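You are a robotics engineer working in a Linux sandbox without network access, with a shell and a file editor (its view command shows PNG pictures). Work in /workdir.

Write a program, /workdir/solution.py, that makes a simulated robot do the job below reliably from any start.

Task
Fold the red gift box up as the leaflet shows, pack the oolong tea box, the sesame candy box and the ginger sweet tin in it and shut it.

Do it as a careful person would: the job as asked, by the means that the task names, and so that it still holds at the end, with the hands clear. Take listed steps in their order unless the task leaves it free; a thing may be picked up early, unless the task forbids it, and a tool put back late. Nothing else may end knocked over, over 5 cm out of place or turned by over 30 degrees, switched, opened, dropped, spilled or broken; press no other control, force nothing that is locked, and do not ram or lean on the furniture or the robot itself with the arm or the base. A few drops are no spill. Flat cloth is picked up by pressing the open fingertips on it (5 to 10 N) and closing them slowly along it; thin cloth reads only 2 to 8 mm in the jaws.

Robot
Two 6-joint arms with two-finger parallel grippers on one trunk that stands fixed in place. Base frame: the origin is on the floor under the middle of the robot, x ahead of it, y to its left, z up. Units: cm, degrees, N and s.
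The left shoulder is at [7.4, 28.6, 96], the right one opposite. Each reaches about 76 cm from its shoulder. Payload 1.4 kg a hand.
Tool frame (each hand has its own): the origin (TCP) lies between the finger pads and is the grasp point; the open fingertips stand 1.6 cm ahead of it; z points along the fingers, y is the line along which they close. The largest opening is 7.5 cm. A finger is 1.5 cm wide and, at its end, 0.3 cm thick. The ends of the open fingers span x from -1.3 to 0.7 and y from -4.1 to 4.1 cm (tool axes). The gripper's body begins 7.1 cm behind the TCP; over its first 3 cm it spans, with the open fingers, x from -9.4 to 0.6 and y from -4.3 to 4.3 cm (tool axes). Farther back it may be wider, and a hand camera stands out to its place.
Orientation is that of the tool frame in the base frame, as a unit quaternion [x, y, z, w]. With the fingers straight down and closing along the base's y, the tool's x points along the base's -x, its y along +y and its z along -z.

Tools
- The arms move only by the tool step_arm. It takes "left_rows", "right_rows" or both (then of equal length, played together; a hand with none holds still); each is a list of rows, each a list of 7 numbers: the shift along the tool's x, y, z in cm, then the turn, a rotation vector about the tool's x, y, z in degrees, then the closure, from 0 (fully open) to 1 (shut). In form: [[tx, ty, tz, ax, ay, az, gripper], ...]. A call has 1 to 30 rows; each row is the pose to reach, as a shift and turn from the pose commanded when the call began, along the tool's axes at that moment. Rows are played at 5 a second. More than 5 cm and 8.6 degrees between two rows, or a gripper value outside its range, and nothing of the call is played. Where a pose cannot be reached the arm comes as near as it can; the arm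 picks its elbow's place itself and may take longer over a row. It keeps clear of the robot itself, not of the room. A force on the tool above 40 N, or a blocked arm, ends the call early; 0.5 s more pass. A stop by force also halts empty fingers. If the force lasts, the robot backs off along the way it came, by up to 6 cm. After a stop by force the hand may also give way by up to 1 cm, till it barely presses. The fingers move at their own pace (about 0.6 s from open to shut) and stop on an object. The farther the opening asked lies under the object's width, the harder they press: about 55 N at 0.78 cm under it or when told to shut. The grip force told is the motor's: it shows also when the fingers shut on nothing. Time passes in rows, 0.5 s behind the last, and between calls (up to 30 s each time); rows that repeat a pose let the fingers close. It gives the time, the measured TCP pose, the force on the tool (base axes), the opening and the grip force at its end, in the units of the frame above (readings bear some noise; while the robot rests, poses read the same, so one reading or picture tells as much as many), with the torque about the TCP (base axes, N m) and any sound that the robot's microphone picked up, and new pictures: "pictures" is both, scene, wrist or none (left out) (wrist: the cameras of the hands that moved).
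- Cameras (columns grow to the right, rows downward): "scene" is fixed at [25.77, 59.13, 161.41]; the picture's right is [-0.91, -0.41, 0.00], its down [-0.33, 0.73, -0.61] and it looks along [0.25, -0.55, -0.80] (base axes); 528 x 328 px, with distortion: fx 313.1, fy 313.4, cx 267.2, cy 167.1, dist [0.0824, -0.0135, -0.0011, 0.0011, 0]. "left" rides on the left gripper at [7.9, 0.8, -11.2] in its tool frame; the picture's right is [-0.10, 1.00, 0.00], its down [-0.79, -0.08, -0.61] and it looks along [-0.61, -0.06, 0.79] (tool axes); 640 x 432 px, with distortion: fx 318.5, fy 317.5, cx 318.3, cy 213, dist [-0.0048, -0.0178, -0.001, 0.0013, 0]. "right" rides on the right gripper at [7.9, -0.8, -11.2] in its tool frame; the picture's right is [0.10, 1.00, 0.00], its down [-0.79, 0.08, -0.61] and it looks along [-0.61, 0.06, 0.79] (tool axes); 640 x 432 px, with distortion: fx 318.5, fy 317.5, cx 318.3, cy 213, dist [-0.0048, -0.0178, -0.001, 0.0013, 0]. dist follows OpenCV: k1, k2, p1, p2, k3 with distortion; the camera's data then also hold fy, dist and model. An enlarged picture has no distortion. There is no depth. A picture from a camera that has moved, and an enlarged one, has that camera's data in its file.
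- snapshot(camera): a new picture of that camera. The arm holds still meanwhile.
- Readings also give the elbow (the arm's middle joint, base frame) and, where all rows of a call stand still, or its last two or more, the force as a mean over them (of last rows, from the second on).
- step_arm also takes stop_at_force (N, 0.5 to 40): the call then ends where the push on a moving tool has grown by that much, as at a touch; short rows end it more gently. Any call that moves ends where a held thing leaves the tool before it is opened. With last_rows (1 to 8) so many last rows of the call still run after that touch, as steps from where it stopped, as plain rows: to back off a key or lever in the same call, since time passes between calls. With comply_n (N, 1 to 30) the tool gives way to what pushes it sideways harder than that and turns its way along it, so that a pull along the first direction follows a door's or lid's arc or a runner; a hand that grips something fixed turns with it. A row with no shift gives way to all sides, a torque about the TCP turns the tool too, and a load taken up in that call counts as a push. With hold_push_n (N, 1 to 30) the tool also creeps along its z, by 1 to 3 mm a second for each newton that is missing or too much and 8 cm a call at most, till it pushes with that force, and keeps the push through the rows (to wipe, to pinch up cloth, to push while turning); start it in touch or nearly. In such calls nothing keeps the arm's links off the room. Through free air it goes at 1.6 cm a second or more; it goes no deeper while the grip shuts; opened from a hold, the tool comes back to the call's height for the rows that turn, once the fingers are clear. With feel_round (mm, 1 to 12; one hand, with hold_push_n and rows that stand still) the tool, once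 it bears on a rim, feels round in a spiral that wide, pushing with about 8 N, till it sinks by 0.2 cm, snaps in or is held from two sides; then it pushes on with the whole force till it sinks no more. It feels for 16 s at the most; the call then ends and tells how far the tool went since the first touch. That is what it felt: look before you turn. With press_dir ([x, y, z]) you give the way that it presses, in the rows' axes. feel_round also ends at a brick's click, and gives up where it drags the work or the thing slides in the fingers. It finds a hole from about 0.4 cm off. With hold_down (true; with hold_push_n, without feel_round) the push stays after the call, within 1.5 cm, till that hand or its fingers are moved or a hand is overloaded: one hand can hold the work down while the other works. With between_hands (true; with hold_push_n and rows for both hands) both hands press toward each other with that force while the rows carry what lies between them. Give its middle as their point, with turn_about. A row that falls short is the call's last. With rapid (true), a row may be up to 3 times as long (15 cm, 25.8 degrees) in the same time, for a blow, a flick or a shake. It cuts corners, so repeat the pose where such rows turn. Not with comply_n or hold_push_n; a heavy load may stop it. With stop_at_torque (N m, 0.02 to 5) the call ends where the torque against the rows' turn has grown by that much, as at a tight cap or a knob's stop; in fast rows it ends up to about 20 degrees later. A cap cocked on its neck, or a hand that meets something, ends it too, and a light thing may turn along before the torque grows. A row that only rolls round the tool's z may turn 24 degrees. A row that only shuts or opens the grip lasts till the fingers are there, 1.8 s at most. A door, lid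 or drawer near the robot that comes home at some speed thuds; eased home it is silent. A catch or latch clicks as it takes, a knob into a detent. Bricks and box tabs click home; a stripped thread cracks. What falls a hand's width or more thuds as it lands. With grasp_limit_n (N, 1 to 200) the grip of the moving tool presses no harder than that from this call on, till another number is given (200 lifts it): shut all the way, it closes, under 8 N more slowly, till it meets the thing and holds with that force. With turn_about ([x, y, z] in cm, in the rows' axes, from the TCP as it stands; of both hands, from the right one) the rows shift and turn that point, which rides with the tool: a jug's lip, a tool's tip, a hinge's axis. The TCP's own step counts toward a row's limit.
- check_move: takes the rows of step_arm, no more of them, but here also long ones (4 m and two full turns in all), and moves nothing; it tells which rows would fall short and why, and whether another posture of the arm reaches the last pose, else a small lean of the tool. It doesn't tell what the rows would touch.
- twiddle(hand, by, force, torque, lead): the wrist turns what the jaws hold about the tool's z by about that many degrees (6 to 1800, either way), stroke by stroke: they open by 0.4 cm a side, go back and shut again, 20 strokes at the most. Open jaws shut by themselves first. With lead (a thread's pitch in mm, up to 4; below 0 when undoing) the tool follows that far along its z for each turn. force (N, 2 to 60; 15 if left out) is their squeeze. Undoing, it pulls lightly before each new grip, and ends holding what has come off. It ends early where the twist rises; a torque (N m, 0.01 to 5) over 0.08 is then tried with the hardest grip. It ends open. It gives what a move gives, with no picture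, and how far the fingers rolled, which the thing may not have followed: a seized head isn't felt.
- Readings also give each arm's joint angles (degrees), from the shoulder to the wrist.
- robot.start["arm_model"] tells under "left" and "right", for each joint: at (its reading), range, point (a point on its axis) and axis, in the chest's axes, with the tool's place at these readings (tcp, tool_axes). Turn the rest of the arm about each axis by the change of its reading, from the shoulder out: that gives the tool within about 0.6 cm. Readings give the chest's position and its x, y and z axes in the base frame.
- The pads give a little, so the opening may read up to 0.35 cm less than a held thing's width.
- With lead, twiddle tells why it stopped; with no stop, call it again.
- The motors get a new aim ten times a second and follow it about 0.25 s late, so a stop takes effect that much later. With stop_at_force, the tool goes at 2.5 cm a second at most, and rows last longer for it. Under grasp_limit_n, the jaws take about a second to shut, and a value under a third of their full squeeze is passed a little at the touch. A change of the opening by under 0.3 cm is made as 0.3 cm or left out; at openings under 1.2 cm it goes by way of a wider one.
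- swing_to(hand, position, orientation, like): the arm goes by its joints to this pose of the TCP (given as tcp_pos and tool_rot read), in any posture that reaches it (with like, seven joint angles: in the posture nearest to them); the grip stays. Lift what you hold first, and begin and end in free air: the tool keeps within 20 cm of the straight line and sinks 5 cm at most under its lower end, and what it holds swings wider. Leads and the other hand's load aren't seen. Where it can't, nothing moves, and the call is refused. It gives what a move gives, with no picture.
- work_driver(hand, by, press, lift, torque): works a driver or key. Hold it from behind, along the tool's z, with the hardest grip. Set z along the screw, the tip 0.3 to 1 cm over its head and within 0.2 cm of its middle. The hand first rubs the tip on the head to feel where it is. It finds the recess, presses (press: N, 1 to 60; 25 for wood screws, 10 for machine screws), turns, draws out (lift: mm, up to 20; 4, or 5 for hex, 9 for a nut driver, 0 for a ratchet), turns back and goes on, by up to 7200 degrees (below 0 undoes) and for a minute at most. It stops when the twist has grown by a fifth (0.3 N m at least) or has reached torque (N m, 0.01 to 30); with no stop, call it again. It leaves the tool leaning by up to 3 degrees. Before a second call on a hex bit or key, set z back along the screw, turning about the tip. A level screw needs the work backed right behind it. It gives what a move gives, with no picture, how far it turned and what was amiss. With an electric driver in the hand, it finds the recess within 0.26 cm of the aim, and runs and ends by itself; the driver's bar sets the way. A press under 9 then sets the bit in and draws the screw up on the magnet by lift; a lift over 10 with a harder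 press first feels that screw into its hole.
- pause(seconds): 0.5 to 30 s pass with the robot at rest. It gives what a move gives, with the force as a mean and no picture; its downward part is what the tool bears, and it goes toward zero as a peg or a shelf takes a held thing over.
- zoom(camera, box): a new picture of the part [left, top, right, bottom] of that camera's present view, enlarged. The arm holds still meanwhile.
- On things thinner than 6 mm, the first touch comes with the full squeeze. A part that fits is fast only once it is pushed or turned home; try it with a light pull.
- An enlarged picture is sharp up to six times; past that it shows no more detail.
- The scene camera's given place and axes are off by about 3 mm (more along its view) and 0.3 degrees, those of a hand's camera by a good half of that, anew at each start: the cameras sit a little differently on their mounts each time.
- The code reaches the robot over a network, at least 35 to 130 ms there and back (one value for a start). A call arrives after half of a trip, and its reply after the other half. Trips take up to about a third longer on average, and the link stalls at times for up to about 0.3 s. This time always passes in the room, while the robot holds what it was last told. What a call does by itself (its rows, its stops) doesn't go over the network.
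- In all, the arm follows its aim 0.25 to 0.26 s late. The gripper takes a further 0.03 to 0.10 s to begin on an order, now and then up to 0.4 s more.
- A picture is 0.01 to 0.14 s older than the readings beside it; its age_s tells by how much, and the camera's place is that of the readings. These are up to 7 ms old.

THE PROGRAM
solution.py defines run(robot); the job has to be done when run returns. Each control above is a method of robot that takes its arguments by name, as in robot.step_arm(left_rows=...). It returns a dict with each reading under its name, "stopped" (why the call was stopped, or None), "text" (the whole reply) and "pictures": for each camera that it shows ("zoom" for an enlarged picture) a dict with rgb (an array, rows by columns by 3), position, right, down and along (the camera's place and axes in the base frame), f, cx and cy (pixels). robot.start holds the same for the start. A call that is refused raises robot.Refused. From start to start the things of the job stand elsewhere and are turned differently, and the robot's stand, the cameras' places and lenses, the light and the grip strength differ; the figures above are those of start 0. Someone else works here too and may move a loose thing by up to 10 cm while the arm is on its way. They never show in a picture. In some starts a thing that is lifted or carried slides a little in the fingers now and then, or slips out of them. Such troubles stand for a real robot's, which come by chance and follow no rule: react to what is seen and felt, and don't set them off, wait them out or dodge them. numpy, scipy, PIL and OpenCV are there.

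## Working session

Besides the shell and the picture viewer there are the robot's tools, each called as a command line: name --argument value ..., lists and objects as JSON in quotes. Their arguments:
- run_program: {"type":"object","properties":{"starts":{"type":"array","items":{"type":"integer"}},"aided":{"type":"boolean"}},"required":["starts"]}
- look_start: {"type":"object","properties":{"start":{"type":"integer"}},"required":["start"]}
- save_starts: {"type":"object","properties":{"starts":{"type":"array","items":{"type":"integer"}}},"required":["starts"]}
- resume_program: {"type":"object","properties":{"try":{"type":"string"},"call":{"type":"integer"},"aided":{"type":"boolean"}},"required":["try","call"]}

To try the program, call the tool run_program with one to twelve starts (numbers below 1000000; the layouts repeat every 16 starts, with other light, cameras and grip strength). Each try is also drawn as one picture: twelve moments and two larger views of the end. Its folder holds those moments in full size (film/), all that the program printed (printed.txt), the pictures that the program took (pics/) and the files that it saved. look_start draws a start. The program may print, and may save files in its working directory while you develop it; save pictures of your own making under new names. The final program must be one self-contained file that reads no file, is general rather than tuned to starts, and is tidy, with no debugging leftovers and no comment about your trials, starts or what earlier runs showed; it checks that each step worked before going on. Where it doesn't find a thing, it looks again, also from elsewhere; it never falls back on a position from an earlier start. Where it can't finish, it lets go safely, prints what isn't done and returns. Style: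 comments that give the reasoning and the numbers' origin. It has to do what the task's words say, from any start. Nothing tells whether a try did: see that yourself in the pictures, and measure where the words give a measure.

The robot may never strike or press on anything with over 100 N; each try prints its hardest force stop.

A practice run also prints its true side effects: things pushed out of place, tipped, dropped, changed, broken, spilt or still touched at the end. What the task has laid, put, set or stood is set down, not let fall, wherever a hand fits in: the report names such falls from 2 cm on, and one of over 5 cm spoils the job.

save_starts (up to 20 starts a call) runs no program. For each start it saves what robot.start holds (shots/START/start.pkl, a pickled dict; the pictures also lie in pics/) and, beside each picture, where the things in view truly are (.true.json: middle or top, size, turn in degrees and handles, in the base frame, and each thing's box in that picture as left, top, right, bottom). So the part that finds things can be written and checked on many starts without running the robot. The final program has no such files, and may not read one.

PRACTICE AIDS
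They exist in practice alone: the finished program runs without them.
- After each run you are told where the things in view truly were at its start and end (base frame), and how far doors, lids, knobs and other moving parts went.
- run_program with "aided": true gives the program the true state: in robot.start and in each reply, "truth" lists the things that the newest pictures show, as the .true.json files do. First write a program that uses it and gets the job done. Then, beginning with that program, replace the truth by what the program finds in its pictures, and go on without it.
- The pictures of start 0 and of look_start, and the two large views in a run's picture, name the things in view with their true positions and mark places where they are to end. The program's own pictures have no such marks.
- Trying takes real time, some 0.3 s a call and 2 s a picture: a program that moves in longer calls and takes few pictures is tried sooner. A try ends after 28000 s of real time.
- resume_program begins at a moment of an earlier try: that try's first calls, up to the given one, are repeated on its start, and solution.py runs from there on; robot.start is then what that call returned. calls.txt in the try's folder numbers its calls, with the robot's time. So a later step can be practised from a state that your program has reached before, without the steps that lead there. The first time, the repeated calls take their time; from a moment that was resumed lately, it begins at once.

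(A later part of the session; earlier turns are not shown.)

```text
truly, parts that move: red gift box left back ear turns from 90 (shut) to 0 (open) degrees: 0 at the start, -74 to 157.5 on the way, 89.6 at the end; red gift box left outer wall turns from 90 (shut) to 0 (open) degrees: 0 at the start, 0 to 90.4 on the way, 89.6 at the end; red gift box left wall top turns from 90 (shut) to 0 (open) degrees: 0 at the start, -0.1 to 90.8 on the way, 88.9 at the end; red gift box left lid wing turns from 90 (shut) to 0 (open) degrees: 0 at the start, 0 to 149.4 on the way, 89 at the end; red gift box left inner wall turns from 90 (shut) to 0 (open) degrees: 0 at the start, 0 to 110.4 on the way, 90.4 at the end; red gift box back wall turns from 90 (shut) to 0 (open) degrees: -0 at the start, -0 to 161 on the way, 89.6 at the end; red gift box lid turns from 90 (shut) to 0 (open) degrees: 0 at the start, -40.3 to 86.4 on the way, 46.1 at the end; red gift box left front ear turns from 90 (shut) to 0 (open) degrees: -0 at the start, -13 to 147.2 on the way, 89.6 at the end
Giving up: the front wall slips out of the fingers. Not done: shut the lid.

start 132: the program ran to its end; ended at 2099 s after 1402 calls; force stops 0; side effects: none; picture: runs/091_start132/film.png
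truly, at the start (base frame, cm): red gift box middle [36.2, 15.2, 74.1], turned -87.0 degrees; oolong tea box middle [56.4, -20.7, 75.5], turned 97.0 degrees; red gift box inside top [36.6, 15.2, 74.3], turned -87.0 degrees; sesame candy box middle [48.9, -21.7, 75.3], turned 97.0 degrees; ginger sweet tin middle [41.2, -22.7, 75.3], turned 97.0 degrees; red gift box front wall middle [26.4, 14.7, 74.1], turned to 0.0 degrees (shut 90.0, open 0.0); red gift box right front ear middle [27.2, 1.8, 74.1], turned to -0.0 degrees (shut 90.0, open 0.0); red gift box right outer wall middle [36.9, 1.4, 74.1], turned to 0.0 degrees (shut 90.0, open 0.0); red gift box left front ear middle [25.8, 27.5, 74.1], turned to -0.0 degrees (shut 90.0, open 0.0); red gift box back wall middle [46.0, 15.7, 74.1], turned to -0.0 degrees (shut 90.0, open 0.0); red gift box left outer wall middle [35.4, 28.9, 74.1], turned to 0.0 degrees (shut 90.0, open 0.0); red gift box right wall top middle [37.1, -2.3, 74.1], turned to 0.0 degrees (shut 90.0, open 0.0); red gift box right back ear middle [46.5, 2.8, 74.1], turned to 0.0 degrees (shut 90.0, open 0.0); red gift box left wall top middle [35.2, 32.6, 74.1], turned to 0.0 degrees (shut 90.0, open 0.0); red gift box right inner wall middle [37.3, -6.0, 74.1], turned to 0.0 degrees (shut 90.0, open 0.0); red gift box left back ear middle [45.2, 28.5, 74.1], turned to 0.0 degrees (shut 90.0, open 0.0)
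truly, at the end (base frame, cm): red gift box middle [68.1, 20.4, 74.1], turned -125.0 degrees; oolong tea box middle [70.8, 20.0, 75.4], turned 56.0 degrees; sesame candy box middle [66.5, 25.1, 75.2], turned -125.0 degrees; gift tray middle [49.1, -21.6, 74.7], turned 97.0 degrees; red gift box tuck flap middle [64.3, 23.0, 89.1], turned to 71.2 degrees (shut 90.0, open 0.0); red gift box front wall middle [62.9, 24.0, 77.5], turned to 90.6 degrees (shut 90.0, open 0.0); red gift box right front ear middle [59.5, 14.2, 77.4], turned to 89.6 degrees (shut 90.0, open 0.0); red gift box right lid wing middle [63.2, 12.7, 84.0], turned to 92.1 degrees (shut 90.0, open 0.0); red gift box right wall top middle [62.4, 12.2, 81.0], turned to 84.7 degrees (shut 90.0, open 0.0); red gift box lid middle [70.0, 19.1, 85.6], turned to 41.4 degrees (shut 90.0, open 0.0); red gift box left front ear middle [70.9, 30.6, 77.4], turned to 89.6 degrees (shut 90.0, open 0.0); red gift box right outer wall middle [62.2, 11.9, 77.6], turned to 89.6 degrees (shut 90.0, open 0.0)
truly, parts that move: red gift box front wall turns from 90 (shut) to 0 (open) degrees: 0 at the start, 0 to 143.2 on the way, 90.6 at the end; red gift box right front ear turns from 90 (shut) to 0 (open) degrees: -0 at the start, -18.7 to 154.9 on the way, 89.6 at the end; red gift box right outer wall turns from 90 (shut) to 0 (open) degrees: 0 at the start, 0 to 90.5 on the way, 89.6 at the end; red gift box left front ear turns from 90 (shut) to 0 (open) degrees: -0 at the start, -18.7 to 160.9 on the way, 89.6 at the end; red gift box back wall turns from 90 (shut) to 0 (open) degrees: -0 at the start, -0 to 161.2 on the way, 90.4 at the end; red gift box left outer wall turns from 90 (shut) to 0 (open) degrees: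 0 at the start, -0.1 to 90.5 on the way, 89.6 at the end; red gift box right wall top turns from 90 (shut) to 0 (open) degrees: 0 at the start, -1.7 to 99.5 on the way, 84.7 at the end; red gift box right back ear turns from 90 (shut) to 0 (open) degrees: 0 at the start, -74.9 to 155.8 on the way, 89.6 at the end
Giving up: the front wall slips out of the fingers. Not done: shut the lid.

start 133: the program ran to its end; ended at 941 s after 624 calls; force stops 1, the hardest at 40 N; side effects: none; picture: runs/091_start133/film.png
truly, at the start (base frame, cm): red gift box middle [40.8, 11.5, 74.1], turned -77.0 degrees; oolong tea box middle [40.5, -36.4, 75.5], turned 5.0 degrees; red gift box inside top [41.2, 11.6, 74.3], turned -77.0 degrees; sesame candy box middle [39.8, -28.9, 75.3], turned 5.0 degrees; ginger sweet tin middle [39.1, -21.1, 75.3], turned 5.0 degrees; red gift box front wall middle [31.3, 9.3, 74.1], turned to 0.0 degrees (shut 90.0, open 0.0); red gift box right front ear middle [34.3, -3.2, 74.1], turned to -0.0 degrees (shut 90.0, open 0.0); gift tray middle [39.8, -28.9, 74.7], turned 5.0 degrees; red gift box left front ear middle [28.5, 21.8, 74.1], turned to -0.0 degrees (shut 90.0, open 0.0); red gift box right outer wall middle [43.9, -1.9, 74.1], turned to 0.0 degrees (shut 90.0, open 0.0); red gift box right wall top middle [44.7, -5.6, 74.1], turned to 0.0 degrees (shut 90.0, open 0.0); red gift box left outer wall middle [37.7, 24.9, 74.1], turned to 0.0 degrees (shut 90.0, open 0.0); red gift box right inner wall middle [45.6, -9.1, 74.1], turned to 0.0 degrees (shut 90.0, open 0.0); red gift box back wall middle [50.3, 13.7, 74.1], turned to -0.0 degrees (shut 90.0, open 0.0); red gift box left wall top middle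 [36.8, 28.5, 74.1], turned to 0.0 degrees (shut 90.0, open 0.0); red gift box right back ear middle [53.1, 1.1, 74.1], turned to 0.0 degrees (shut 90.0, open 0.0)
truly, at the end (base frame, cm): red gift box middle [44.2, 24.5, 74.1], turned -87.0 degrees; oolong tea box middle [40.5, -36.4, 75.5], turned 5.0 degrees; red gift box inside top [44.6, 24.5, 74.3], turned -87.0 degrees; sesame candy box middle [39.8, -28.9, 75.3], turned 5.0 degrees; ginger sweet tin middle [39.1, -21.1, 75.3], turned 5.0 degrees; red gift box left front ear middle [36.6, 37.0, 77.4], turned to -8.0 degrees (shut 90.0, open 0.0); gift tray middle [39.8, -28.9, 74.7], turned 5.0 degrees; red gift box left lid wing middle [52.8, 36.6, 86.8], turned to 1.0 degrees (shut 90.0, open 0.0); red gift box front wall middle [37.6, 24.2, 77.5], turned to 85.8 degrees (shut 90.0, open 0.0); red gift box left outer wall middle [43.6, 38.2, 74.2], turned to 0.0 degrees (shut 90.0, open 0.0); red gift box left wall top middle [43.4, 42.0, 74.2], turned to -0.0 degrees (shut 90.0, open 0.0); red gift box left inner wall middle [43.3, 45.6, 74.2], turned to -0.0 degrees (shut 90.0, open 0.0); red gift box lid middle [53.4, 24.9, 86.7], turned to -19.9 degrees (shut 90.0, open 0.0); red gift box left back ear middle [52.2, 37.0, 77.3], turned to -42.9 degrees (shut 90.0, open 0.0); red gift box tuck flap middle [56.8, 25.1, 95.3], turned to 3.7 degrees (shut 90.0, open 0.0); red gift box back wall middle [50.8, 24.8, 77.6], turned to 87.0 degrees (shut 90.0, open 0.0)
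truly, parts that move: red gift box front wall turns from 90 (shut) to 0 (open) degrees: 0 at the start, -0.1 to 143.5 on the way, 85.8 at the end; red gift box right front ear turns from 90 (shut) to 0 (open) degrees: -0 at the start, -19.6 to 155 on the way, 92.3 at the end; red gift box left front ear turns from 90 (shut) to 0 (open) degrees: -0 at the start, -19.6 to 1.2 on the way, -8 at the end; red gift box right outer wall turns from 90 (shut) to 0 (open) degrees: 0 at the start, 0 to 90.5 on the way, 42.4 at the end; red gift box right wall top turns from 90 (shut) to 0 (open) degrees: 0 at the start, -0.2 to 70.9 on the way, 40.8 at the end; red gift box left outer wall turns from 90 (shut) to 0 (open) degrees: 0 at the start, 0 to 2 on the way, 0 at the end; red gift box right inner wall turns from 90 (shut) to 0 (open) degrees: 0 at the start, -0.1 to 137.5 on the way, 80.2 at the end; red gift box back wall turns from 90 (shut) to 0 (open) degrees: -0 at the start, -0 to 161.3 on the way, 87 at the end
Giving up: the tabs of the right wall do not click in. Not done: lock the side wall on the right; fold the ears in on the left; lock the side wall on the left; fold the lid's tuck flap; set the box ready for packing; pack the oolong tea box; pack the sesame candy box; pack the ginger sweet tin; set the things clear of the lid's wings; fold the lid's left wing; fold the lid's right wing; shut the lid.

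start 134: the program ran to its end; ended at 894 s after 578 calls; force stops 1, the hardest at 42 N; side effects: none; picture: runs/091_start134/film.png
truly, at the start (base frame, cm): red gift box middle [37.0, 29.0, 74.1], turned -52.0 degrees; oolong tea box middle [58.6, -10.9, 75.5], turned 132.0 degrees; red gift box inside top [37.3, 29.2, 74.3], turned -52.0 degrees; sesame candy box middle [52.9, -16.0, 75.3], turned 132.0 degrees; ginger sweet tin middle [47.1, -21.2, 75.3], turned 132.0 degrees; red gift box front wall middle [29.3, 22.9, 74.1], turned to 0.0 degrees (shut 90.0, open 0.0); red gift box right front ear middle [37.4, 12.9, 74.1], turned to -0.0 degrees (shut 90.0, open 0.0); red gift box right outer wall middle [45.5, 18.2, 74.1], turned to 0.0 degrees (shut 90.0, open 0.0); red gift box right wall top middle [47.8, 15.3, 74.1], turned to 0.0 degrees (shut 90.0, open 0.0); red gift box left front ear middle [21.4, 33.1, 74.1], turned to -0.0 degrees (shut 90.0, open 0.0); red gift box right inner wall middle [50.1, 12.4, 74.1], turned to 0.0 degrees (shut 90.0, open 0.0); red gift box back wall middle [44.7, 35.1, 74.1], turned to -0.0 degrees (shut 90.0, open 0.0); red gift box right back ear middle [52.5, 24.9, 74.1], turned to 0.0 degrees (shut 90.0, open 0.0); red gift box left outer wall middle [28.4, 39.8, 74.1], turned to 0.0 degrees (shut 90.0, open 0.0); red gift box left wall top middle [26.1, 42.7, 74.1], turned to 0.0 degrees (shut 90.0, open 0.0); red gift box left back ear middle [36.6, 45.1, 74.1], turned to 0.0 degrees (shut 90.0, open 0.0)
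truly, at the end (base frame, cm): red gift box middle [42.8, 21.5, 74.1], turned -89.0 degrees; oolong tea box middle [58.6, -10.9, 75.5], turned 132.0 degrees; red gift box inside top [43.2, 21.5, 74.3], turned -89.0 degrees; sesame candy box middle [52.9, -16.0, 75.3], turned 132.0 degrees; ginger sweet tin middle [47.1, -21.2, 75.3], turned 132.0 degrees; red gift box left front ear middle [35.6, 34.2, 77.4], turned to -9.2 degrees (shut 90.0, open 0.0); red gift box left lid wing middle [51.1, 33.3, 87.0], turned to 0.0 degrees (shut 90.0, open 0.0); red gift box left wall top middle [42.6, 39.0, 74.2], turned to -0.0 degrees (shut 90.0, open 0.0); red gift box left outer wall middle [42.7, 35.2, 74.2], turned to 0.3 degrees (shut 90.0, open 0.0); red gift box front wall middle [36.2, 21.4, 77.5], turned to 86.6 degrees (shut 90.0, open 0.0); red gift box left inner wall middle [42.6, 42.6, 74.2], turned to -0.0 degrees (shut 90.0, open 0.0); red gift box left back ear middle [50.4, 34.1, 77.4], turned to -25.7 degrees (shut 90.0, open 0.0); red gift box lid middle [51.2, 21.6, 86.9], turned to -14.9 degrees (shut 90.0, open 0.0); red gift box tuck flap middle [53.7, 21.6, 95.9], turned to 3.6 degrees (shut 90.0, open 0.0); red gift box back wall middle [49.3, 21.5, 77.6], turned to 88.3 degrees (shut 90.0, open 0.0); red gift box right front ear middle [39.2, 11.8, 77.6], turned to 97.6 degrees (shut 90.0, open 0.0)
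truly, parts that move: red gift box front wall turns from 90 (shut) to 0 (open) degrees: 0 at the start, 0 to 144.8 on the way, 86.6 at the end; red gift box right front ear turns from 90 (shut) to 0 (open) degrees: -0 at the start, -23.1 to 162.6 on the way, 97.6 at the end; red gift box right outer wall turns from 90 (shut) to 0 (open) degrees: 0 at the start, 0 to 90.6 on the way, 51.5 at the end; red gift box right wall top turns from 90 (shut) to 0 (open) degrees: 0 at the start, -0.1 to 63.6 on the way, 23 at the end; red gift box left front ear turns from 90 (shut) to 0 (open) degrees: -0 at the start, -23.1 to -0 on the way, -9.2 at the end; red gift box right inner wall turns from 90 (shut) to 0 (open) degrees: 0 at the start, 0 to 137.8 on the way, 80.7 at the end; red gift box back wall turns from 90 (shut) to 0 (open) degrees: -0 at the start, -0 to 153.8 on the way, 88.3 at the end; red gift box right back ear turns from 90 (shut) to 0 (open) degrees: 0 at the start, -50.3 to 154.3 on the way, 92.4 at the end
Giving up: the tabs of the right wall do not click in. Not done: lock the side wall on the right; fold the ears in on the left; lock the side wall on the left; fold the lid's tuck flap; set the box ready for packing; pack the oolong tea box; pack the sesame candy box; pack the ginger sweet tin; set the things clear of the lid's wings; fold the lid's left wing; fold the lid's right wing; shut the lid.

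start 135: the program ran to its end; ended at 1926 s after 1247 calls; force stops 1, the hardest at 55 N; side effects: none; picture: runs/091_start135/film.png
truly, at the start (base frame, cm): red gift box middle [42.9, 9.0, 74.1], turned -133.0 degrees; oolong tea box middle [44.4, -20.3, 75.5], turned 133.0 degrees; red gift box inside top [43.1, 8.8, 74.3], turned -133.0 degrees; sesame candy box middle [38.8, -25.5, 75.3], turned 133.0 degrees; ginger sweet tin middle [33.2, -30.9, 75.3], turned 133.0 degrees; gift tray middle [38.8, -25.5, 74.7], turned 133.0 degrees; red gift box right inner wall middle [28.4, -6.4, 74.1], turned to 0.0 degrees (shut 90.0, open 0.0); red gift box right back ear middle [41.1, -7.0, 74.1], turned to 0.0 degrees (shut 90.0, open 0.0); red gift box right front ear middle [27.0, 6.2, 74.1], turned to -0.0 degrees (shut 90.0, open 0.0); red gift box right wall top middle [30.9, -3.8, 74.1], turned to 0.0 degrees (shut 90.0, open 0.0); red gift box right lid wing middle [49.1, -12.9, 74.1], turned to 0.0 degrees (shut 90.0, open 0.0); red gift box right outer wall middle [33.5, -1.0, 74.1], turned to 0.0 degrees (shut 90.0, open 0.0); red gift box front wall middle [35.7, 15.7, 74.1], turned to 0.0 degrees (shut 90.0, open 0.0); red gift box back wall middle [50.0, 2.3, 74.1], turned to -0.0 degrees (shut 90.0, open 0.0); red gift box lid middle [57.1, -4.2, 74.1], turned to 0.0 degrees (shut 90.0, open 0.0); red gift box left front ear middle [44.6, 25.0, 74.1], turned to -0.0 degrees (shut 90.0, open 0.0)
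truly, at the end (base frame, cm): red gift box middle [42.6, 11.4, 74.1], turned -92.0 degrees; sesame candy box middle [41.4, 14.2, 75.2], turned -100.0 degrees; gift tray middle [39.0, -25.4, 74.7], turned 133.0 degrees; red gift box left wall top middle [42.9, 21.5, 81.0], turned to 88.9 degrees (shut 90.0, open 0.0); red gift box left outer wall middle [42.9, 21.8, 77.6], turned to 89.6 degrees (shut 90.0, open 0.0); red gift box left lid wing middle [42.8, 19.2, 79.0], turned to 123.8 degrees (shut 90.0, open 0.0); red gift box lid middle [42.7, 11.4, 81.1], turned to 88.1 degrees (shut 90.0, open 0.0); red gift box tuck flap middle [36.5, 11.6, 78.2], turned to 91.5 degrees (shut 90.0, open 0.0); red gift box front wall middle [36.2, 11.6, 77.5], turned to 89.5 degrees (shut 90.0, open 0.0); red gift box back wall middle [49.0, 11.3, 77.6], turned to 90.6 degrees (shut 90.0, open 0.0); red gift box right wall top middle [42.3, 1.4, 81.0], turned to 84.2 degrees (shut 90.0, open 0.0); red gift box right outer wall middle [42.3, 1.1, 77.6], turned to 89.6 degrees (shut 90.0, open 0.0); red gift box right lid wing middle [42.3, 2.2, 78.5], turned to 89.2 degrees (shut 90.0, open 0.0); red gift box right inner wall middle [42.3, 1.8, 77.7], turned to 95.2 degrees (shut 90.0, open 0.0)
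truly, parts that move: red gift box right inner wall turns from 90 (shut) to 0 (open) degrees: 0 at the start, 0 to 111.3 on the way, 95.2 at the end; red gift box right back ear turns from 90 (shut) to 0 (open) degrees: 0 at the start, -75.6 to 153.7 on the way, 89.6 at the end; red gift box right front ear turns from 90 (shut) to 0 (open) degrees: -0 at the start, -14.3 to 155.3 on the way, 89.6 at the end; red gift box right wall top turns from 90 (shut) to 0 (open) degrees: 0 at the start, -0.1 to 99 on the way, 84.2 at the end; red gift box right lid wing turns from 90 (shut) to 0 (open) degrees: 0 at the start, -1.9 to 152.9 on the way, 89.2 at the end; red gift box right outer wall turns from 90 (shut) to 0 (open) degrees: 0 at the start, -0.8 to 90.9 on the way, 89.6 at the end; red gift box front wall turns from 90 (shut) to 0 (open) degrees: 0 at the start, 0 to 141.8 on the way, 89.5 at the end; red gift box back wall turns from 90 (shut) to 0 (open) degrees: -0 at the start, -0 to 161.5 on the way, 90.6 at the end
The box is folded, packed and shut.

start 136: the program ran to its end; ended at 1629 s after 1107 calls; force stops 0; side effects: none; picture: runs/091_start136/film.png
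truly, at the start (base frame, cm): red gift box middle [33.4, 21.9, 74.1], turned -66.0 degrees; oolong tea box middle [46.5, -15.9, 75.5], turned 104.0 degrees; red gift box inside top [33.8, 22.1, 74.3], turned -66.0 degrees; sesame candy box middle [39.2, -17.7, 75.3], turned 104.0 degrees; ginger sweet tin middle [31.6, -19.6, 75.3], turned 104.0 degrees; red gift box back wall middle [42.4, 25.9, 74.1], turned to -0.0 degrees (shut 90.0, open 0.0); red gift box front wall middle [24.4, 18.0, 74.1], turned to 0.0 degrees (shut 90.0, open 0.0); red gift box right outer wall middle [38.9, 9.3, 74.1], turned to 0.0 degrees (shut 90.0, open 0.0); red gift box right back ear middle [47.4, 14.0, 74.1], turned to 0.0 degrees (shut 90.0, open 0.0); red gift box left outer wall middle [27.8, 34.5, 74.1], turned to 0.0 degrees (shut 90.0, open 0.0); red gift box left back ear middle [37.0, 37.6, 74.1], turned to 0.0 degrees (shut 90.0, open 0.0); red gift box lid middle [51.2, 29.8, 74.1], turned to -0.0 degrees (shut 90.0, open 0.0); red gift box right wall top middle [40.4, 5.9, 74.1], turned to 0.0 degrees (shut 90.0, open 0.0); red gift box right front ear middle [29.7, 6.2, 74.1], turned to -0.0 degrees (shut 90.0, open 0.0); red gift box left wall top middle [26.3, 37.9, 74.1], turned to 0.0 degrees (shut 90.0, open 0.0); red gift box left front ear middle [19.3, 29.8, 74.1], turned to -0.0 degrees (shut 90.0, open 0.0)
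truly, at the end (base frame, cm): red gift box middle [50.0, 33.0, 74.1], turned -98.0 degrees; oolong tea box middle [53.8, 33.1, 75.4], turned 81.0 degrees; red gift box inside top [50.4, 32.9, 74.3], turned -98.0 degrees; sesame candy box middle [47.8, 35.4, 75.2], turned 85.0 degrees; ginger sweet tin middle [46.6, 27.5, 75.2], turned 154.0 degrees; red gift box tuck flap middle [49.1, 33.1, 92.7], turned to 68.6 degrees (shut 90.0, open 0.0); red gift box front wall middle [43.7, 33.8, 77.5], turned to 89.6 degrees (shut 90.0, open 0.0); red gift box left lid wing middle [53.2, 41.8, 86.0], turned to 90.3 degrees (shut 90.0, open 0.0); red gift box lid middle [54.3, 32.4, 86.8], turned to 21.3 degrees (shut 90.0, open 0.0); red gift box left wall top middle [51.4, 42.9, 81.0], turned to 79.1 degrees (shut 90.0, open 0.0); red gift box left front ear middle [47.9, 43.4, 77.4], turned to 89.6 degrees (shut 90.0, open 0.0); red gift box right lid wing middle [50.6, 23.1, 86.0], turned to 78.4 degrees (shut 90.0, open 0.0); red gift box right wall top middle [48.7, 23.0, 81.0], turned to 89.1 degrees (shut 90.0, open 0.0); red gift box left inner wall middle [51.4, 42.5, 77.7], turned to 100.1 degrees (shut 90.0, open 0.0); gift tray middle [39.4, -17.4, 74.7], turned 103.0 degrees; red gift box left outer wall middle [51.4, 43.2, 77.6], turned to 89.7 degrees (shut 90.0, open 0.0)
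truly, parts that move: red gift box back wall turns from 90 (shut) to 0 (open) degrees: -0 at the start, -0 to 159.5 on the way, 89.3 at the end; red gift box front wall turns from 90 (shut) to 0 (open) degrees: 0 at the start, 0 to 145.1 on the way, 89.6 at the end; red gift box right outer wall turns from 90 (shut) to 0 (open) degrees: 0 at the start, 0 to 90.5 on the way, 89.6 at the end; red gift box right back ear turns from 90 (shut) to 0 (open) degrees: 0 at the start, -69.3 to 154.8 on the way, 89.6 at the end; red gift box left outer wall turns from 90 (shut) to 0 (open) degrees: 0 at the start, 0 to 90.5 on the way, 89.7 at the end; red gift box left back ear turns from 90 (shut) to 0 (open) degrees: 0 at the start, -69.3 to 159.1 on the way, 89.6 at the end; red gift box lid turns from 90 (shut) to 0 (open) degrees: -0 at the start, -39.1 to 57.6 on the way, 21.3 at the end; red gift box right wall top turns from 90 (shut) to 0 (open) degrees: 0 at the start, -0.2 to 90.6 on the way, 89.1 at the end
Giving up: the front wall slips out of the fingers. Not done: shut the lid.

start 137: the program ran to its end; ended at 1563 s after 993 calls; force stops 0; side effects: gift tray was pushed out of place; picture: runs/091_start137/film.png
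truly, at the start (base frame, cm): red gift box middle [43.3, 26.1, 74.1], turned -74.0 degrees; oolong tea box middle [45.5, -22.7, 75.5], turned 48.0 degrees; red gift box inside top [43.7, 26.2, 74.3], turned -74.0 degrees; sesame candy box middle [39.8, -17.7, 75.3], turned 48.0 degrees; ginger sweet tin middle [34.0, -12.5, 75.3], turned 48.0 degrees; red gift box front wall middle [33.9, 23.5, 74.1], turned to 0.0 degrees (shut 90.0, open 0.0); red gift box right front ear middle [37.5, 11.1, 74.1], turned to -0.0 degrees (shut 90.0, open 0.0); red gift box right outer wall middle [47.0, 12.9, 74.1], turned to 0.0 degrees (shut 90.0, open 0.0); gift tray middle [39.8, -17.7, 74.7], turned 48.0 degrees; red gift box right wall top middle [48.0, 9.3, 74.1], turned to 0.0 degrees (shut 90.0, open 0.0); red gift box left front ear middle [30.5, 35.9, 74.1], turned to -0.0 degrees (shut 90.0, open 0.0); red gift box right inner wall middle [49.0, 5.7, 74.1], turned to 0.0 degrees (shut 90.0, open 0.0); red gift box left outer wall middle [39.6, 39.3, 74.1], turned to 0.0 degrees (shut 90.0, open 0.0); red gift box right back ear middle [56.1, 16.3, 74.1], turned to 0.0 degrees (shut 90.0, open 0.0); red gift box back wall middle [52.7, 28.8, 74.1], turned to -0.0 degrees (shut 90.0, open 0.0); red gift box left wall top middle [38.6, 42.9, 74.1], turned to 0.0 degrees (shut 90.0, open 0.0)
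truly, at the end (base frame, cm): red gift box middle [53.5, 18.5, 74.1], turned -57.0 degrees; oolong tea box middle [55.9, 21.0, 75.4], turned 119.0 degrees; red gift box inside top [53.9, 18.7, 74.3], turned -57.0 degrees; sesame candy box middle [49.1, 18.8, 75.2], turned 124.0 degrees; ginger sweet tin middle [31.8, -14.1, 76.9], turned 25.0 degrees; gift tray middle [34.3, -19.7, 74.7], turned 34.0 degrees; red gift box left lid wing middle [49.4, 26.9, 85.1], turned to 88.9 degrees (shut 90.0, open 0.0); red gift box left wall top middle [48.1, 26.9, 81.0], turned to 79.4 degrees (shut 90.0, open 0.0); red gift box left outer wall middle [47.9, 27.2, 77.6], turned to 89.7 degrees (shut 90.0, open 0.0); red gift box left inner wall middle [48.3, 26.6, 77.7], turned to 99.9 degrees (shut 90.0, open 0.0); red gift box tuck flap middle [51.1, 16.9, 91.5], turned to 63.1 degrees (shut 90.0, open 0.0); red gift box lid middle [56.3, 20.3, 86.3], turned to 31.3 degrees (shut 90.0, open 0.0); red gift box front wall middle [48.1, 15.0, 77.5], turned to 89.6 degrees (shut 90.0, open 0.0); red gift box back wall middle [58.9, 22.0, 77.6], turned to 89.2 degrees (shut 90.0, open 0.0); red gift box right lid wing middle [59.4, 11.4, 85.1], turned to 91.2 degrees (shut 90.0, open 0.0); red gift box right wall top middle [59.0, 10.1, 81.0], turned to 88.3 degrees (shut 90.0, open 0.0)
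truly, parts that move: red gift box front wall turns from 90 (shut) to 0 (open) degrees: 0 at the start, -0.1 to 146.7 on the way, 89.6 at the end; red gift box right front ear turns from 90 (shut) to 0 (open) degrees: -0 at the start, -27.9 to 154 on the way, 89.6 at the end; red gift box right outer wall turns from 90 (shut) to 0 (open) degrees: 0 at the start, 0 to 90.5 on the way, 89.6 at the end; red gift box right wall top turns from 90 (shut) to 0 (open) degrees: 0 at the start, -0.7 to 90.2 on the way, 88.3 at the end; red gift box left front ear turns from 90 (shut) to 0 (open) degrees: -0 at the start, -27.9 to 147 on the way, 89.6 at the end; red gift box right inner wall turns from 90 (shut) to 0 (open) degrees: 0 at the start, 0 to 132.6 on the way, 91.1 at the end; red gift box left outer wall turns from 90 (shut) to 0 (open) degrees: 0 at the start, 0 to 90.5 on the way, 89.7 at the end; red gift box right back ear turns from 90 (shut) to 0 (open) degrees: 0 at the start, -74.4 to 154.5 on the way, 89.6 at the end
Giving up: the front wall slips out of the fingers. Not done: shut the lid.

start 138: the program ran to its end; ended at 1577 s after 1028 calls; force stops 0; side effects: none; picture: runs/091_start138/film.png
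truly, at the start (base frame, cm): red gift box middle [39.4, 20.8, 74.1], turned -57.0 degrees; oolong tea box middle [33.8, -34.1, 75.5], turned 5.0 degrees; red gift box inside top [39.7, 21.0, 74.3], turned -57.0 degrees; sesame candy box middle [33.1, -26.5, 75.3], turned 5.0 degrees; ginger sweet tin middle [32.5, -18.8, 75.3], turned 5.0 degrees; red gift box front wall middle [31.2, 15.5, 74.1], turned to 0.0 degrees (shut 90.0, open 0.0); red gift box right front ear middle [38.3, 4.7, 74.1], turned to -0.0 degrees (shut 90.0, open 0.0); gift tray middle [33.1, -26.5, 74.7], turned 5.0 degrees; red gift box left front ear middle [24.2, 26.3, 74.1], turned to -0.0 degrees (shut 90.0, open 0.0); red gift box right outer wall middle [46.8, 9.3, 74.1], turned to 0.0 degrees (shut 90.0, open 0.0); red gift box left outer wall middle [31.9, 32.3, 74.1], turned to 0.0 degrees (shut 90.0, open 0.0); red gift box right wall top middle [48.9, 6.1, 74.1], turned to 0.0 degrees (shut 90.0, open 0.0); red gift box back wall middle [47.6, 26.1, 74.1], turned to -0.0 degrees (shut 90.0, open 0.0); red gift box left wall top middle [29.8, 35.5, 74.1], turned to 0.0 degrees (shut 90.0, open 0.0); red gift box right inner wall middle [50.9, 3.1, 74.1], turned to 0.0 degrees (shut 90.0, open 0.0); red gift box right back ear middle [54.5, 15.3, 74.1], turned to 0.0 degrees (shut 90.0, open 0.0)
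truly, at the end (base frame, cm): red gift box middle [42.2, 11.5, 74.1], turned -89.0 degrees; gift tray middle [33.2, -26.6, 74.7], turned 5.0 degrees; red gift box left wall top middle [42.0, 21.5, 81.0], turned to 84.5 degrees (shut 90.0, open 0.0); red gift box left outer wall middle [42.0, 21.9, 77.6], turned to 89.6 degrees (shut 90.0, open 0.0); red gift box left lid wing middle [42.1, 20.7, 78.2], turned to 89.2 degrees (shut 90.0, open 0.0); red gift box left inner wall middle [42.0, 21.1, 77.7], turned to 94.9 degrees (shut 90.0, open 0.0); red gift box lid middle [42.2, 11.5, 80.7], turned to 91.3 degrees (shut 90.0, open 0.0); red gift box front wall middle [35.7, 11.4, 77.5], turned to 89.4 degrees (shut 90.0, open 0.0); red gift box tuck flap middle [36.0, 11.4, 77.4], turned to 88.3 degrees (shut 90.0, open 0.0); red gift box back wall middle [48.5, 11.6, 77.6], turned to 90.8 degrees (shut 90.0, open 0.0); red gift box right wall top middle [42.4, 1.5, 81.0], turned to 89.2 degrees (shut 90.0, open 0.0); red gift box right front ear middle [38.8, 1.4, 77.5], turned to 89.6 degrees (shut 90.0, open 0.0); red gift box right outer wall middle [42.4, 1.2, 77.6], turned to 89.6 degrees (shut 90.0, open 0.0); red gift box right inner wall middle [42.4, 1.9, 77.6], turned to 90.2 degrees (shut 90.0, open 0.0); red gift box right lid wing middle [42.4, 2.4, 78.2], turned to 91.2 degrees (shut 90.0, open 0.0)
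truly, parts that move: red gift box front wall turns from 90 (shut) to 0 (open) degrees: 0 at the start, -0.1 to 142.8 on the way, 89.4 at the end; red gift box right front ear turns from 90 (shut) to 0 (open) degrees: -0 at the start, -17.6 to 153.5 on the way, 89.6 at the end; red gift box left front ear turns from 90 (shut) to 0 (open) degrees: -0 at the start, -17.6 to 149.8 on the way, 89.6 at the end; red gift box right outer wall turns from 90 (shut) to 0 (open) degrees: 0 at the start, 0 to 90.5 on the way, 89.6 at the end; red gift box left outer wall turns from 90 (shut) to 0 (open) degrees: 0 at the start, 0 to 90.4 on the way, 89.6 at the end; red gift box right wall top turns from 90 (shut) to 0 (open) degrees: 0 at the start, -0.1 to 99.2 on the way, 89.2 at the end; red gift box back wall turns from 90 (shut) to 0 (open) degrees: -0 at the start, -0 to 157.3 on the way, 90.8 at the end; red gift box left wall top turns from 90 (shut) to 0 (open) degrees: 0 at the start, 0 to 98.9 on the way, 84.5 at the end
The box is folded, packed and shut.

start 139: the program ran to its end; ended at 1668 s after 1092 calls; force stops 0; side effects: none; picture: runs/091_start139/film.png
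truly, at the start (base frame, cm): red gift box middle [44.5, 5.3, 74.1], turned -53.0 degrees; oolong tea box middle [63.7, -29.4, 75.5], turned 87.0 degrees; red gift box inside top [44.8, 5.5, 74.3], turned -53.0 degrees; sesame candy box middle [56.1, -29.0, 75.3], turned 87.0 degrees; ginger sweet tin middle [48.3, -28.6, 75.3], turned 87.0 degrees; red gift box left front ear middle [29.0, 9.9, 74.1], turned to -0.0 degrees (shut 90.0, open 0.0); red gift box front wall middle [36.6, -0.5, 74.1], turned to 0.0 degrees (shut 90.0, open 0.0); red gift box left outer wall middle [36.3, 16.3, 74.1], turned to 0.0 degrees (shut 90.0, open 0.0); red gift box left wall top middle [34.1, 19.3, 74.1], turned to 0.0 degrees (shut 90.0, open 0.0); red gift box left inner wall middle [31.9, 22.3, 74.1], turned to 0.0 degrees (shut 90.0, open 0.0); red gift box left back ear middle [44.6, 21.4, 74.1], turned to 0.0 degrees (shut 90.0, open 0.0); red gift box right front ear middle [44.4, -10.8, 74.1], turned to -0.0 degrees (shut 90.0, open 0.0); red gift box back wall middle [52.4, 11.1, 74.1], turned to -0.0 degrees (shut 90.0, open 0.0); red gift box right outer wall middle [52.7, -5.8, 74.1], turned to 0.0 degrees (shut 90.0, open 0.0); gift tray middle [56.1, -29.0, 74.7], turned 87.0 degrees; red gift box right wall top middle [54.9, -8.8, 74.1], turned to 0.0 degrees (shut 90.0, open 0.0)
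truly, at the end (base frame, cm): red gift box middle [39.5, 11.9, 74.1], turned -91.0 degrees; red gift box left wall top middle [39.7, 21.9, 81.0], turned to 83.4 degrees (shut 90.0, open 0.0); red gift box left outer wall middle [39.7, 22.2, 77.6], turned to 89.6 degrees (shut 90.0, open 0.0); red gift box left lid wing middle [39.8, 21.1, 78.2], turned to 89.5 degrees (shut 90.0, open 0.0); red gift box left inner wall middle [39.7, 21.5, 77.7], turned to 96.0 degrees (shut 90.0, open 0.0); red gift box lid middle [39.6, 11.9, 80.7], turned to 91.5 degrees (shut 90.0, open 0.0); red gift box front wall middle [33.1, 11.9, 77.5], turned to 89.4 degrees (shut 90.0, open 0.0); red gift box tuck flap middle [33.4, 11.9, 77.4], turned to 88.1 degrees (shut 90.0, open 0.0); gift tray middle [56.1, -29.0, 74.7], turned 87.0 degrees; red gift box back wall middle [45.9, 11.8, 77.6], turned to 90.6 degrees (shut 90.0, open 0.0); red gift box right wall top middle [39.4, 1.8, 81.0], turned to 89.3 degrees (shut 90.0, open 0.0); red gift box right front ear middle [35.9, 1.9, 77.5], turned to 89.6 degrees (shut 90.0, open 0.0); red gift box right outer wall middle [39.4, 1.5, 77.6], turned to 89.6 degrees (shut 90.0, open 0.0); red gift box right inner wall middle [39.4, 2.2, 77.6], turned to 90.1 degrees (shut 90.0, open 0.0); red gift box right lid wing middle [39.5, 2.6, 78.2], turned to 89.8 degrees (shut 90.0, open 0.0)
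truly, parts that move: red gift box left front ear turns from 90 (shut) to 0 (open) degrees: -0 at the start, -16.2 to 147.5 on the way, 89.6 at the end; red gift box front wall turns from 90 (shut) to 0 (open) degrees: 0 at the start, 0 to 142.3 on the way, 89.4 at the end; red gift box left outer wall turns from 90 (shut) to 0 (open) degrees: 0 at the start, 0 to 90.5 on the way, 89.6 at the end; red gift box left wall top turns from 90 (shut) to 0 (open) degrees: 0 at the start, 0 to 85.5 on the way, 83.4 at the end; red gift box left inner wall turns from 90 (shut) to 0 (open) degrees: 0 at the start, 0 to 135.3 on the way, 96 at the end; red gift box left back ear turns from 90 (shut) to 0 (open) degrees: 0 at the start, -72.3 to 156.8 on the way, 89.6 at the end; red gift box right front ear turns from 90 (shut) to 0 (open) degrees: -0 at the start, -16.2 to 151.8 on the way, 89.6 at the end; red gift box back wall turns from 90 (shut) to 0 (open) degrees: -0 at the start, -0 to 160.4 on the way, 90.6 at the end
The box is folded, packed and shut.

start 140: the program ran to its end; ended at 1661 s after 1040 calls; force stops 0; side effects: none; picture: runs/091_start140/film.png
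truly, at the start (base frame, cm): red gift box middle [44.1, 18.1, 74.1], turned -87.0 degrees; oolong tea box middle [64.2, -31.4, 75.5], turned 14.0 degrees; red gift box inside top [44.5, 18.2, 74.3], turned -87.0 degrees; sesame candy box middle [62.3, -24.0, 75.3], turned 14.0 degrees; ginger sweet tin middle [60.5, -16.4, 75.3], turned 14.0 degrees; red gift box front wall middle [34.4, 17.5, 74.1], turned to 0.0 degrees (shut 90.0, open 0.0); red gift box right front ear middle [35.3, 4.7, 74.1], turned to -0.0 degrees (shut 90.0, open 0.0); red gift box right outer wall middle [45.0, 4.4, 74.1], turned to 0.0 degrees (shut 90.0, open 0.0); red gift box left front ear middle [33.7, 30.4, 74.1], turned to -0.0 degrees (shut 90.0, open 0.0); red gift box right wall top middle [45.2, 0.7, 74.1], turned to 0.0 degrees (shut 90.0, open 0.0); red gift box right inner wall middle [45.4, -3.0, 74.1], turned to 0.0 degrees (shut 90.0, open 0.0); red gift box left outer wall middle [43.3, 31.9, 74.1], turned to 0.0 degrees (shut 90.0, open 0.0); red gift box back wall middle [53.9, 18.7, 74.1], turned to -0.0 degrees (shut 90.0, open 0.0); red gift box right back ear middle [54.6, 5.9, 74.1], turned to 0.0 degrees (shut 90.0, open 0.0); red gift box left wall top middle [43.1, 35.6, 74.1], turned to 0.0 degrees (shut 90.0, open 0.0); red gift box left inner wall middle [42.9, 39.3, 74.1], turned to 0.0 degrees (shut 90.0, open 0.0)
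truly, at the end (base frame, cm): red gift box middle [41.7, 11.4, 74.1], turned -89.0 degrees; red gift box left wall top middle [41.6, 21.4, 81.0], turned to 85.4 degrees (shut 90.0, open 0.0); red gift box left outer wall middle [41.6, 21.7, 77.6], turned to 89.6 degrees (shut 90.0, open 0.0); red gift box left lid wing middle [41.7, 20.6, 78.2], turned to 89.4 degrees (shut 90.0, open 0.0); red gift box left inner wall middle [41.6, 21.0, 77.7], turned to 94.0 degrees (shut 90.0, open 0.0); red gift box lid middle [41.8, 11.4, 80.7], turned to 91.5 degrees (shut 90.0, open 0.0); red gift box front wall middle [35.3, 11.3, 77.5], turned to 89.4 degrees (shut 90.0, open 0.0); red gift box tuck flap middle [35.6, 11.3, 77.4], turned to 88.1 degrees (shut 90.0, open 0.0); red gift box right wall top middle [41.8, 1.4, 81.0], turned to 90.3 degrees (shut 90.0, open 0.0); red gift box back wall middle [48.1, 11.5, 77.6], turned to 90.6 degrees (shut 90.0, open 0.0); red gift box right outer wall middle [41.8, 1.0, 77.6], turned to 89.6 degrees (shut 90.0, open 0.0); red gift box right inner wall middle [41.8, 1.7, 77.6], turned to 89.1 degrees (shut 90.0, open 0.0); red gift box right lid wing middle [41.9, 2.2, 78.2], turned to 89.9 degrees (shut 90.0, open 0.0); gift tray middle [62.5, -24.0, 74.7], turned 13.0 degrees
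truly, parts that move: red gift box front wall turns from 90 (shut) to 0 (open) degrees: 0 at the start, 0 to 143.3 on the way, 89.4 at the end; red gift box right front ear turns from 90 (shut) to 0 (open) degrees: -0 at the start, -18.9 to 153.6 on the way, 89.6 at the end; red gift box right outer wall turns from 90 (shut) to 0 (open) degrees: 0 at the start, 0 to 90.6 on the way, 89.6 at the end; red gift box left front ear turns from 90 (shut) to 0 (open) degrees: -0 at the start, -18.9 to 148.9 on the way, 89.6 at the end; red gift box right wall top turns from 90 (shut) to 0 (open) degrees: 0 at the start, -0.1 to 99 on the way, 90.3 at the end; red gift box right inner wall turns from 90 (shut) to 0 (open) degrees: 0 at the start, 0 to 111.5 on the way, 89.1 at the end; red gift box left outer wall turns from 90 (shut) to 0 (open) degrees: 0 at the start, -0.1 to 90.5 on the way, 89.6 at the end; red gift box back wall turns from 90 (shut) to 0 (open) degrees: -0 at the start, -0 to 158.8 on the way, 90.6 at the end
The box is folded, packed and shut.
```

```bash
cd /workdir && diff old/lib_089.py old/lib_091.py | head -250
```

```text
871c871
<         call, source, last = {h: [] for h in rows}, [], dict(self.command)
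---
>         call, poses, source, last = {h: [] for h in rows}, {h: [] for h in rows}, [], dict(self.command)
878a879
>                 poses[h] += between(last[h], (p, R), count)
880c881
<                             for p1, R1 in between(last[h], (p, R), count)]
---
>                             for p1, R1 in poses[h][-count:]]
883,891c884,894
<         done = source[-1] + 1
<         if self.now['stopped']:
<             # Any stop makes the measured poses the commanded ones, for both hands.
<             row = re.search(r'row (\d+)', self.now['stopped'])
<             done = source[min(int(row.group(1)), len(source)) - 1] + 1 if row else done
<             last = {h: self.reading(h) for h in END}
<         elif 'out of reach' in self.now['text']:
<             last.update({h: self.reading(h) for h in rows})
<         self.command = last
---
>         # A call ends at a stop, or at the first row that is out of reach.
>         unreached = re.findall(r'(left|right) hand out of reach(.*)', self.now['text'])
>         ended = re.search(r'row (\d+)', self.now['stopped'] or ' '.join(text for _, text in unreached))
>         row = min(int(ended.group(1)), len(source)) - 1 if ended else -1
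>         done = source[row] + 1
>         self.command = {**self.command, **{h: poses[h][row] for h in rows}}
>         for h, text in unreached:
>             short = re.search(r'short by ([\d.]+) cm and ([\d.]+) deg', text)
>             self.command[h] = nearer(self.command[h], self.reading(h), *map(float, short.groups() if short else (99, 99)))
>         if self.now['stopped']:     # any stop makes the measured poses the commanded ones, for both hands
>             self.command = {h: self.reading(h) for h in END}
991c994,995
<         def raised(q, up, back):
---
>         def raised(q, up, back, near=0):
>             """An arm that is stretched out can only rise by coming `near` cm nearer to its shoulder."""
993c997,999
<             return np.clip(arm.inverse(p + (0, 0, up) - back * R[:, 2], R, q, 8)[0], arm.low + 5, arm.high - 5)
---
>             inward = (arm.points[0] - p) * (1, 1, 0)
>             p = p + (0, 0, up) - back * R[:, 2] + ramp(q[2], (65, near), (100, 0)) * inward / np.linalg.norm(inward)
>             return np.clip(arm.inverse(p, R, q, 8)[0], arm.low + 5, arm.high - 5)
996,997c1002,1003
<         plain = [[]] + [[raised(q, up, back) for q in (start, end)]
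<                         for up, back in ((5, 0), (0, 5), (12, 0), (8, 6), (22, 0), (32, 0))]
---
>         detours = (5, 0), (0, 5), (12, 0), (8, 6), (5, 3, 8), (10, 3, 13), (16, 3, 16), (22, 0), (32, 0)
>         plain = [[]] + [[raised(q, *how) for q in (start, end)] for how in detours]
1004c1010
<                         for q in (best if i % 2 and best else plain[1 + i // 2 % 6])]
---
>                         for q in (best if i % 2 and best else plain[1 + i // 2 % len(detours)])]
1124a1131,1137
> def nearer(a, b, cm, degrees):
>     """Pose a, shifted and turned by at most so much toward pose b."""
>     shift, turn = b[0] - a[0], to_vector(b[1] @ a[1].T)
>     shift, turn = (v * min(1, most / (np.linalg.norm(v) + 1e-9)) for v, most in ((shift, cm), (turn, degrees)))
>     return a[0] + shift, from_vector(turn) @ a[1]
> 
> 
2278a2292,2316
> def before_tuck(b, lid, tuck, off=0):
>     """The left hand's shut fingers before the tuck flap's free edge, reaching 2.5 cm below it."""
>     edge = b.box.point('tuck flap', (-2, 32, 0), {'lid': lid - b.angle('back wall'), 'tuck flap': tuck})
>     return b.at(edge + (0, -.7 - off, -2.5), rot_x(10) @ rot_y(-27) @ DOWN, 1)
> 
> 
> def open_lid(b):
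>     """A lid that leans forward gives way before its flap does, so no V can be formed. Bend it back
>     by the flap's edge; the flap opens by some 10 degrees under that push."""
>     def seen():
>         return b.angle('back wall', 'lid'), b.angle('tuck flap')
> 
>     keys = [('left', before_tuck(b, 44, 50)), ('right', Grip.pose(b.box, 'right', True))]
>     hold(b, 'right', b.best_place((41, 11, -92), keys), wide=True)
>     b.approach('left', lambda: before_tuck(b, *seen(), 3.5), 'lid', 'tuck flap')
>     lid, tuck = seen()
>     way = np.linspace((lid, tuck), (44, tuck - 10), 10)
>     b.track('left', *[before_tuck(b, *angles) for angles in way], speed=1.5)
>     b.wait(25)
>     b.relax('left')
>     b.move('left', before_tuck(b, 58, tuck), before_tuck(b, 70, tuck, 2), before_tuck(b, 70, tuck, 6), speed=1.5)
>     b.see('left', guess={'lid': (69 - b.angle('back wall'), 6.5), 'tuck flap': (tuck, 8)})
>     b.park('left')
> 
> 
2280,2282c2318,2325
<     keys = [('left', astride(b, *angles, back=back)) for *angles, back in ((79, 58, 3), (100, 115, 0), (159, 115, 0))]
<     if b.angle('lid') < 70:
<         hold(b, 'left', b.best_place((41, 11, -92), keys + [('left', Grip.pose(b.box, 'left', True))]), wide=True)
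---
>     def one_try(choosy):
>         if b.angle('lid') > 70:
>             return attempt(b, 'left', press_again)
>         if b.angle('lid') > 0:
>             attempt(b, 'left', open_lid)
>         keys = [astride(b, *angles, back=back) for *angles, back in ((79, 58, 3), (100, 115, 0), (159, 115, 0))]
>         keys = [('left', goal) for goal in keys + [Grip.pose(b.box, 'left', True)]]
>         hold(b, 'left', b.best_place((41, 11, -92), keys), wide=True)
2283a2327,2328
>         return attempt(b, 'left', close_lid, choosy)
> 
2285c2330
<         home = attempt(b, 'left', close_lid, tries < 2) if b.angle('lid') < 70 else attempt(b, 'left', press_again)
---
>         home = one_try(choosy=tries < 2)
2516a2562,2563
>     if b.width('right') < item.size[1] - 1:
>         raise Dropped
2582c2629
<     for _ in range(7):
---
>     for _ in range(10):
```

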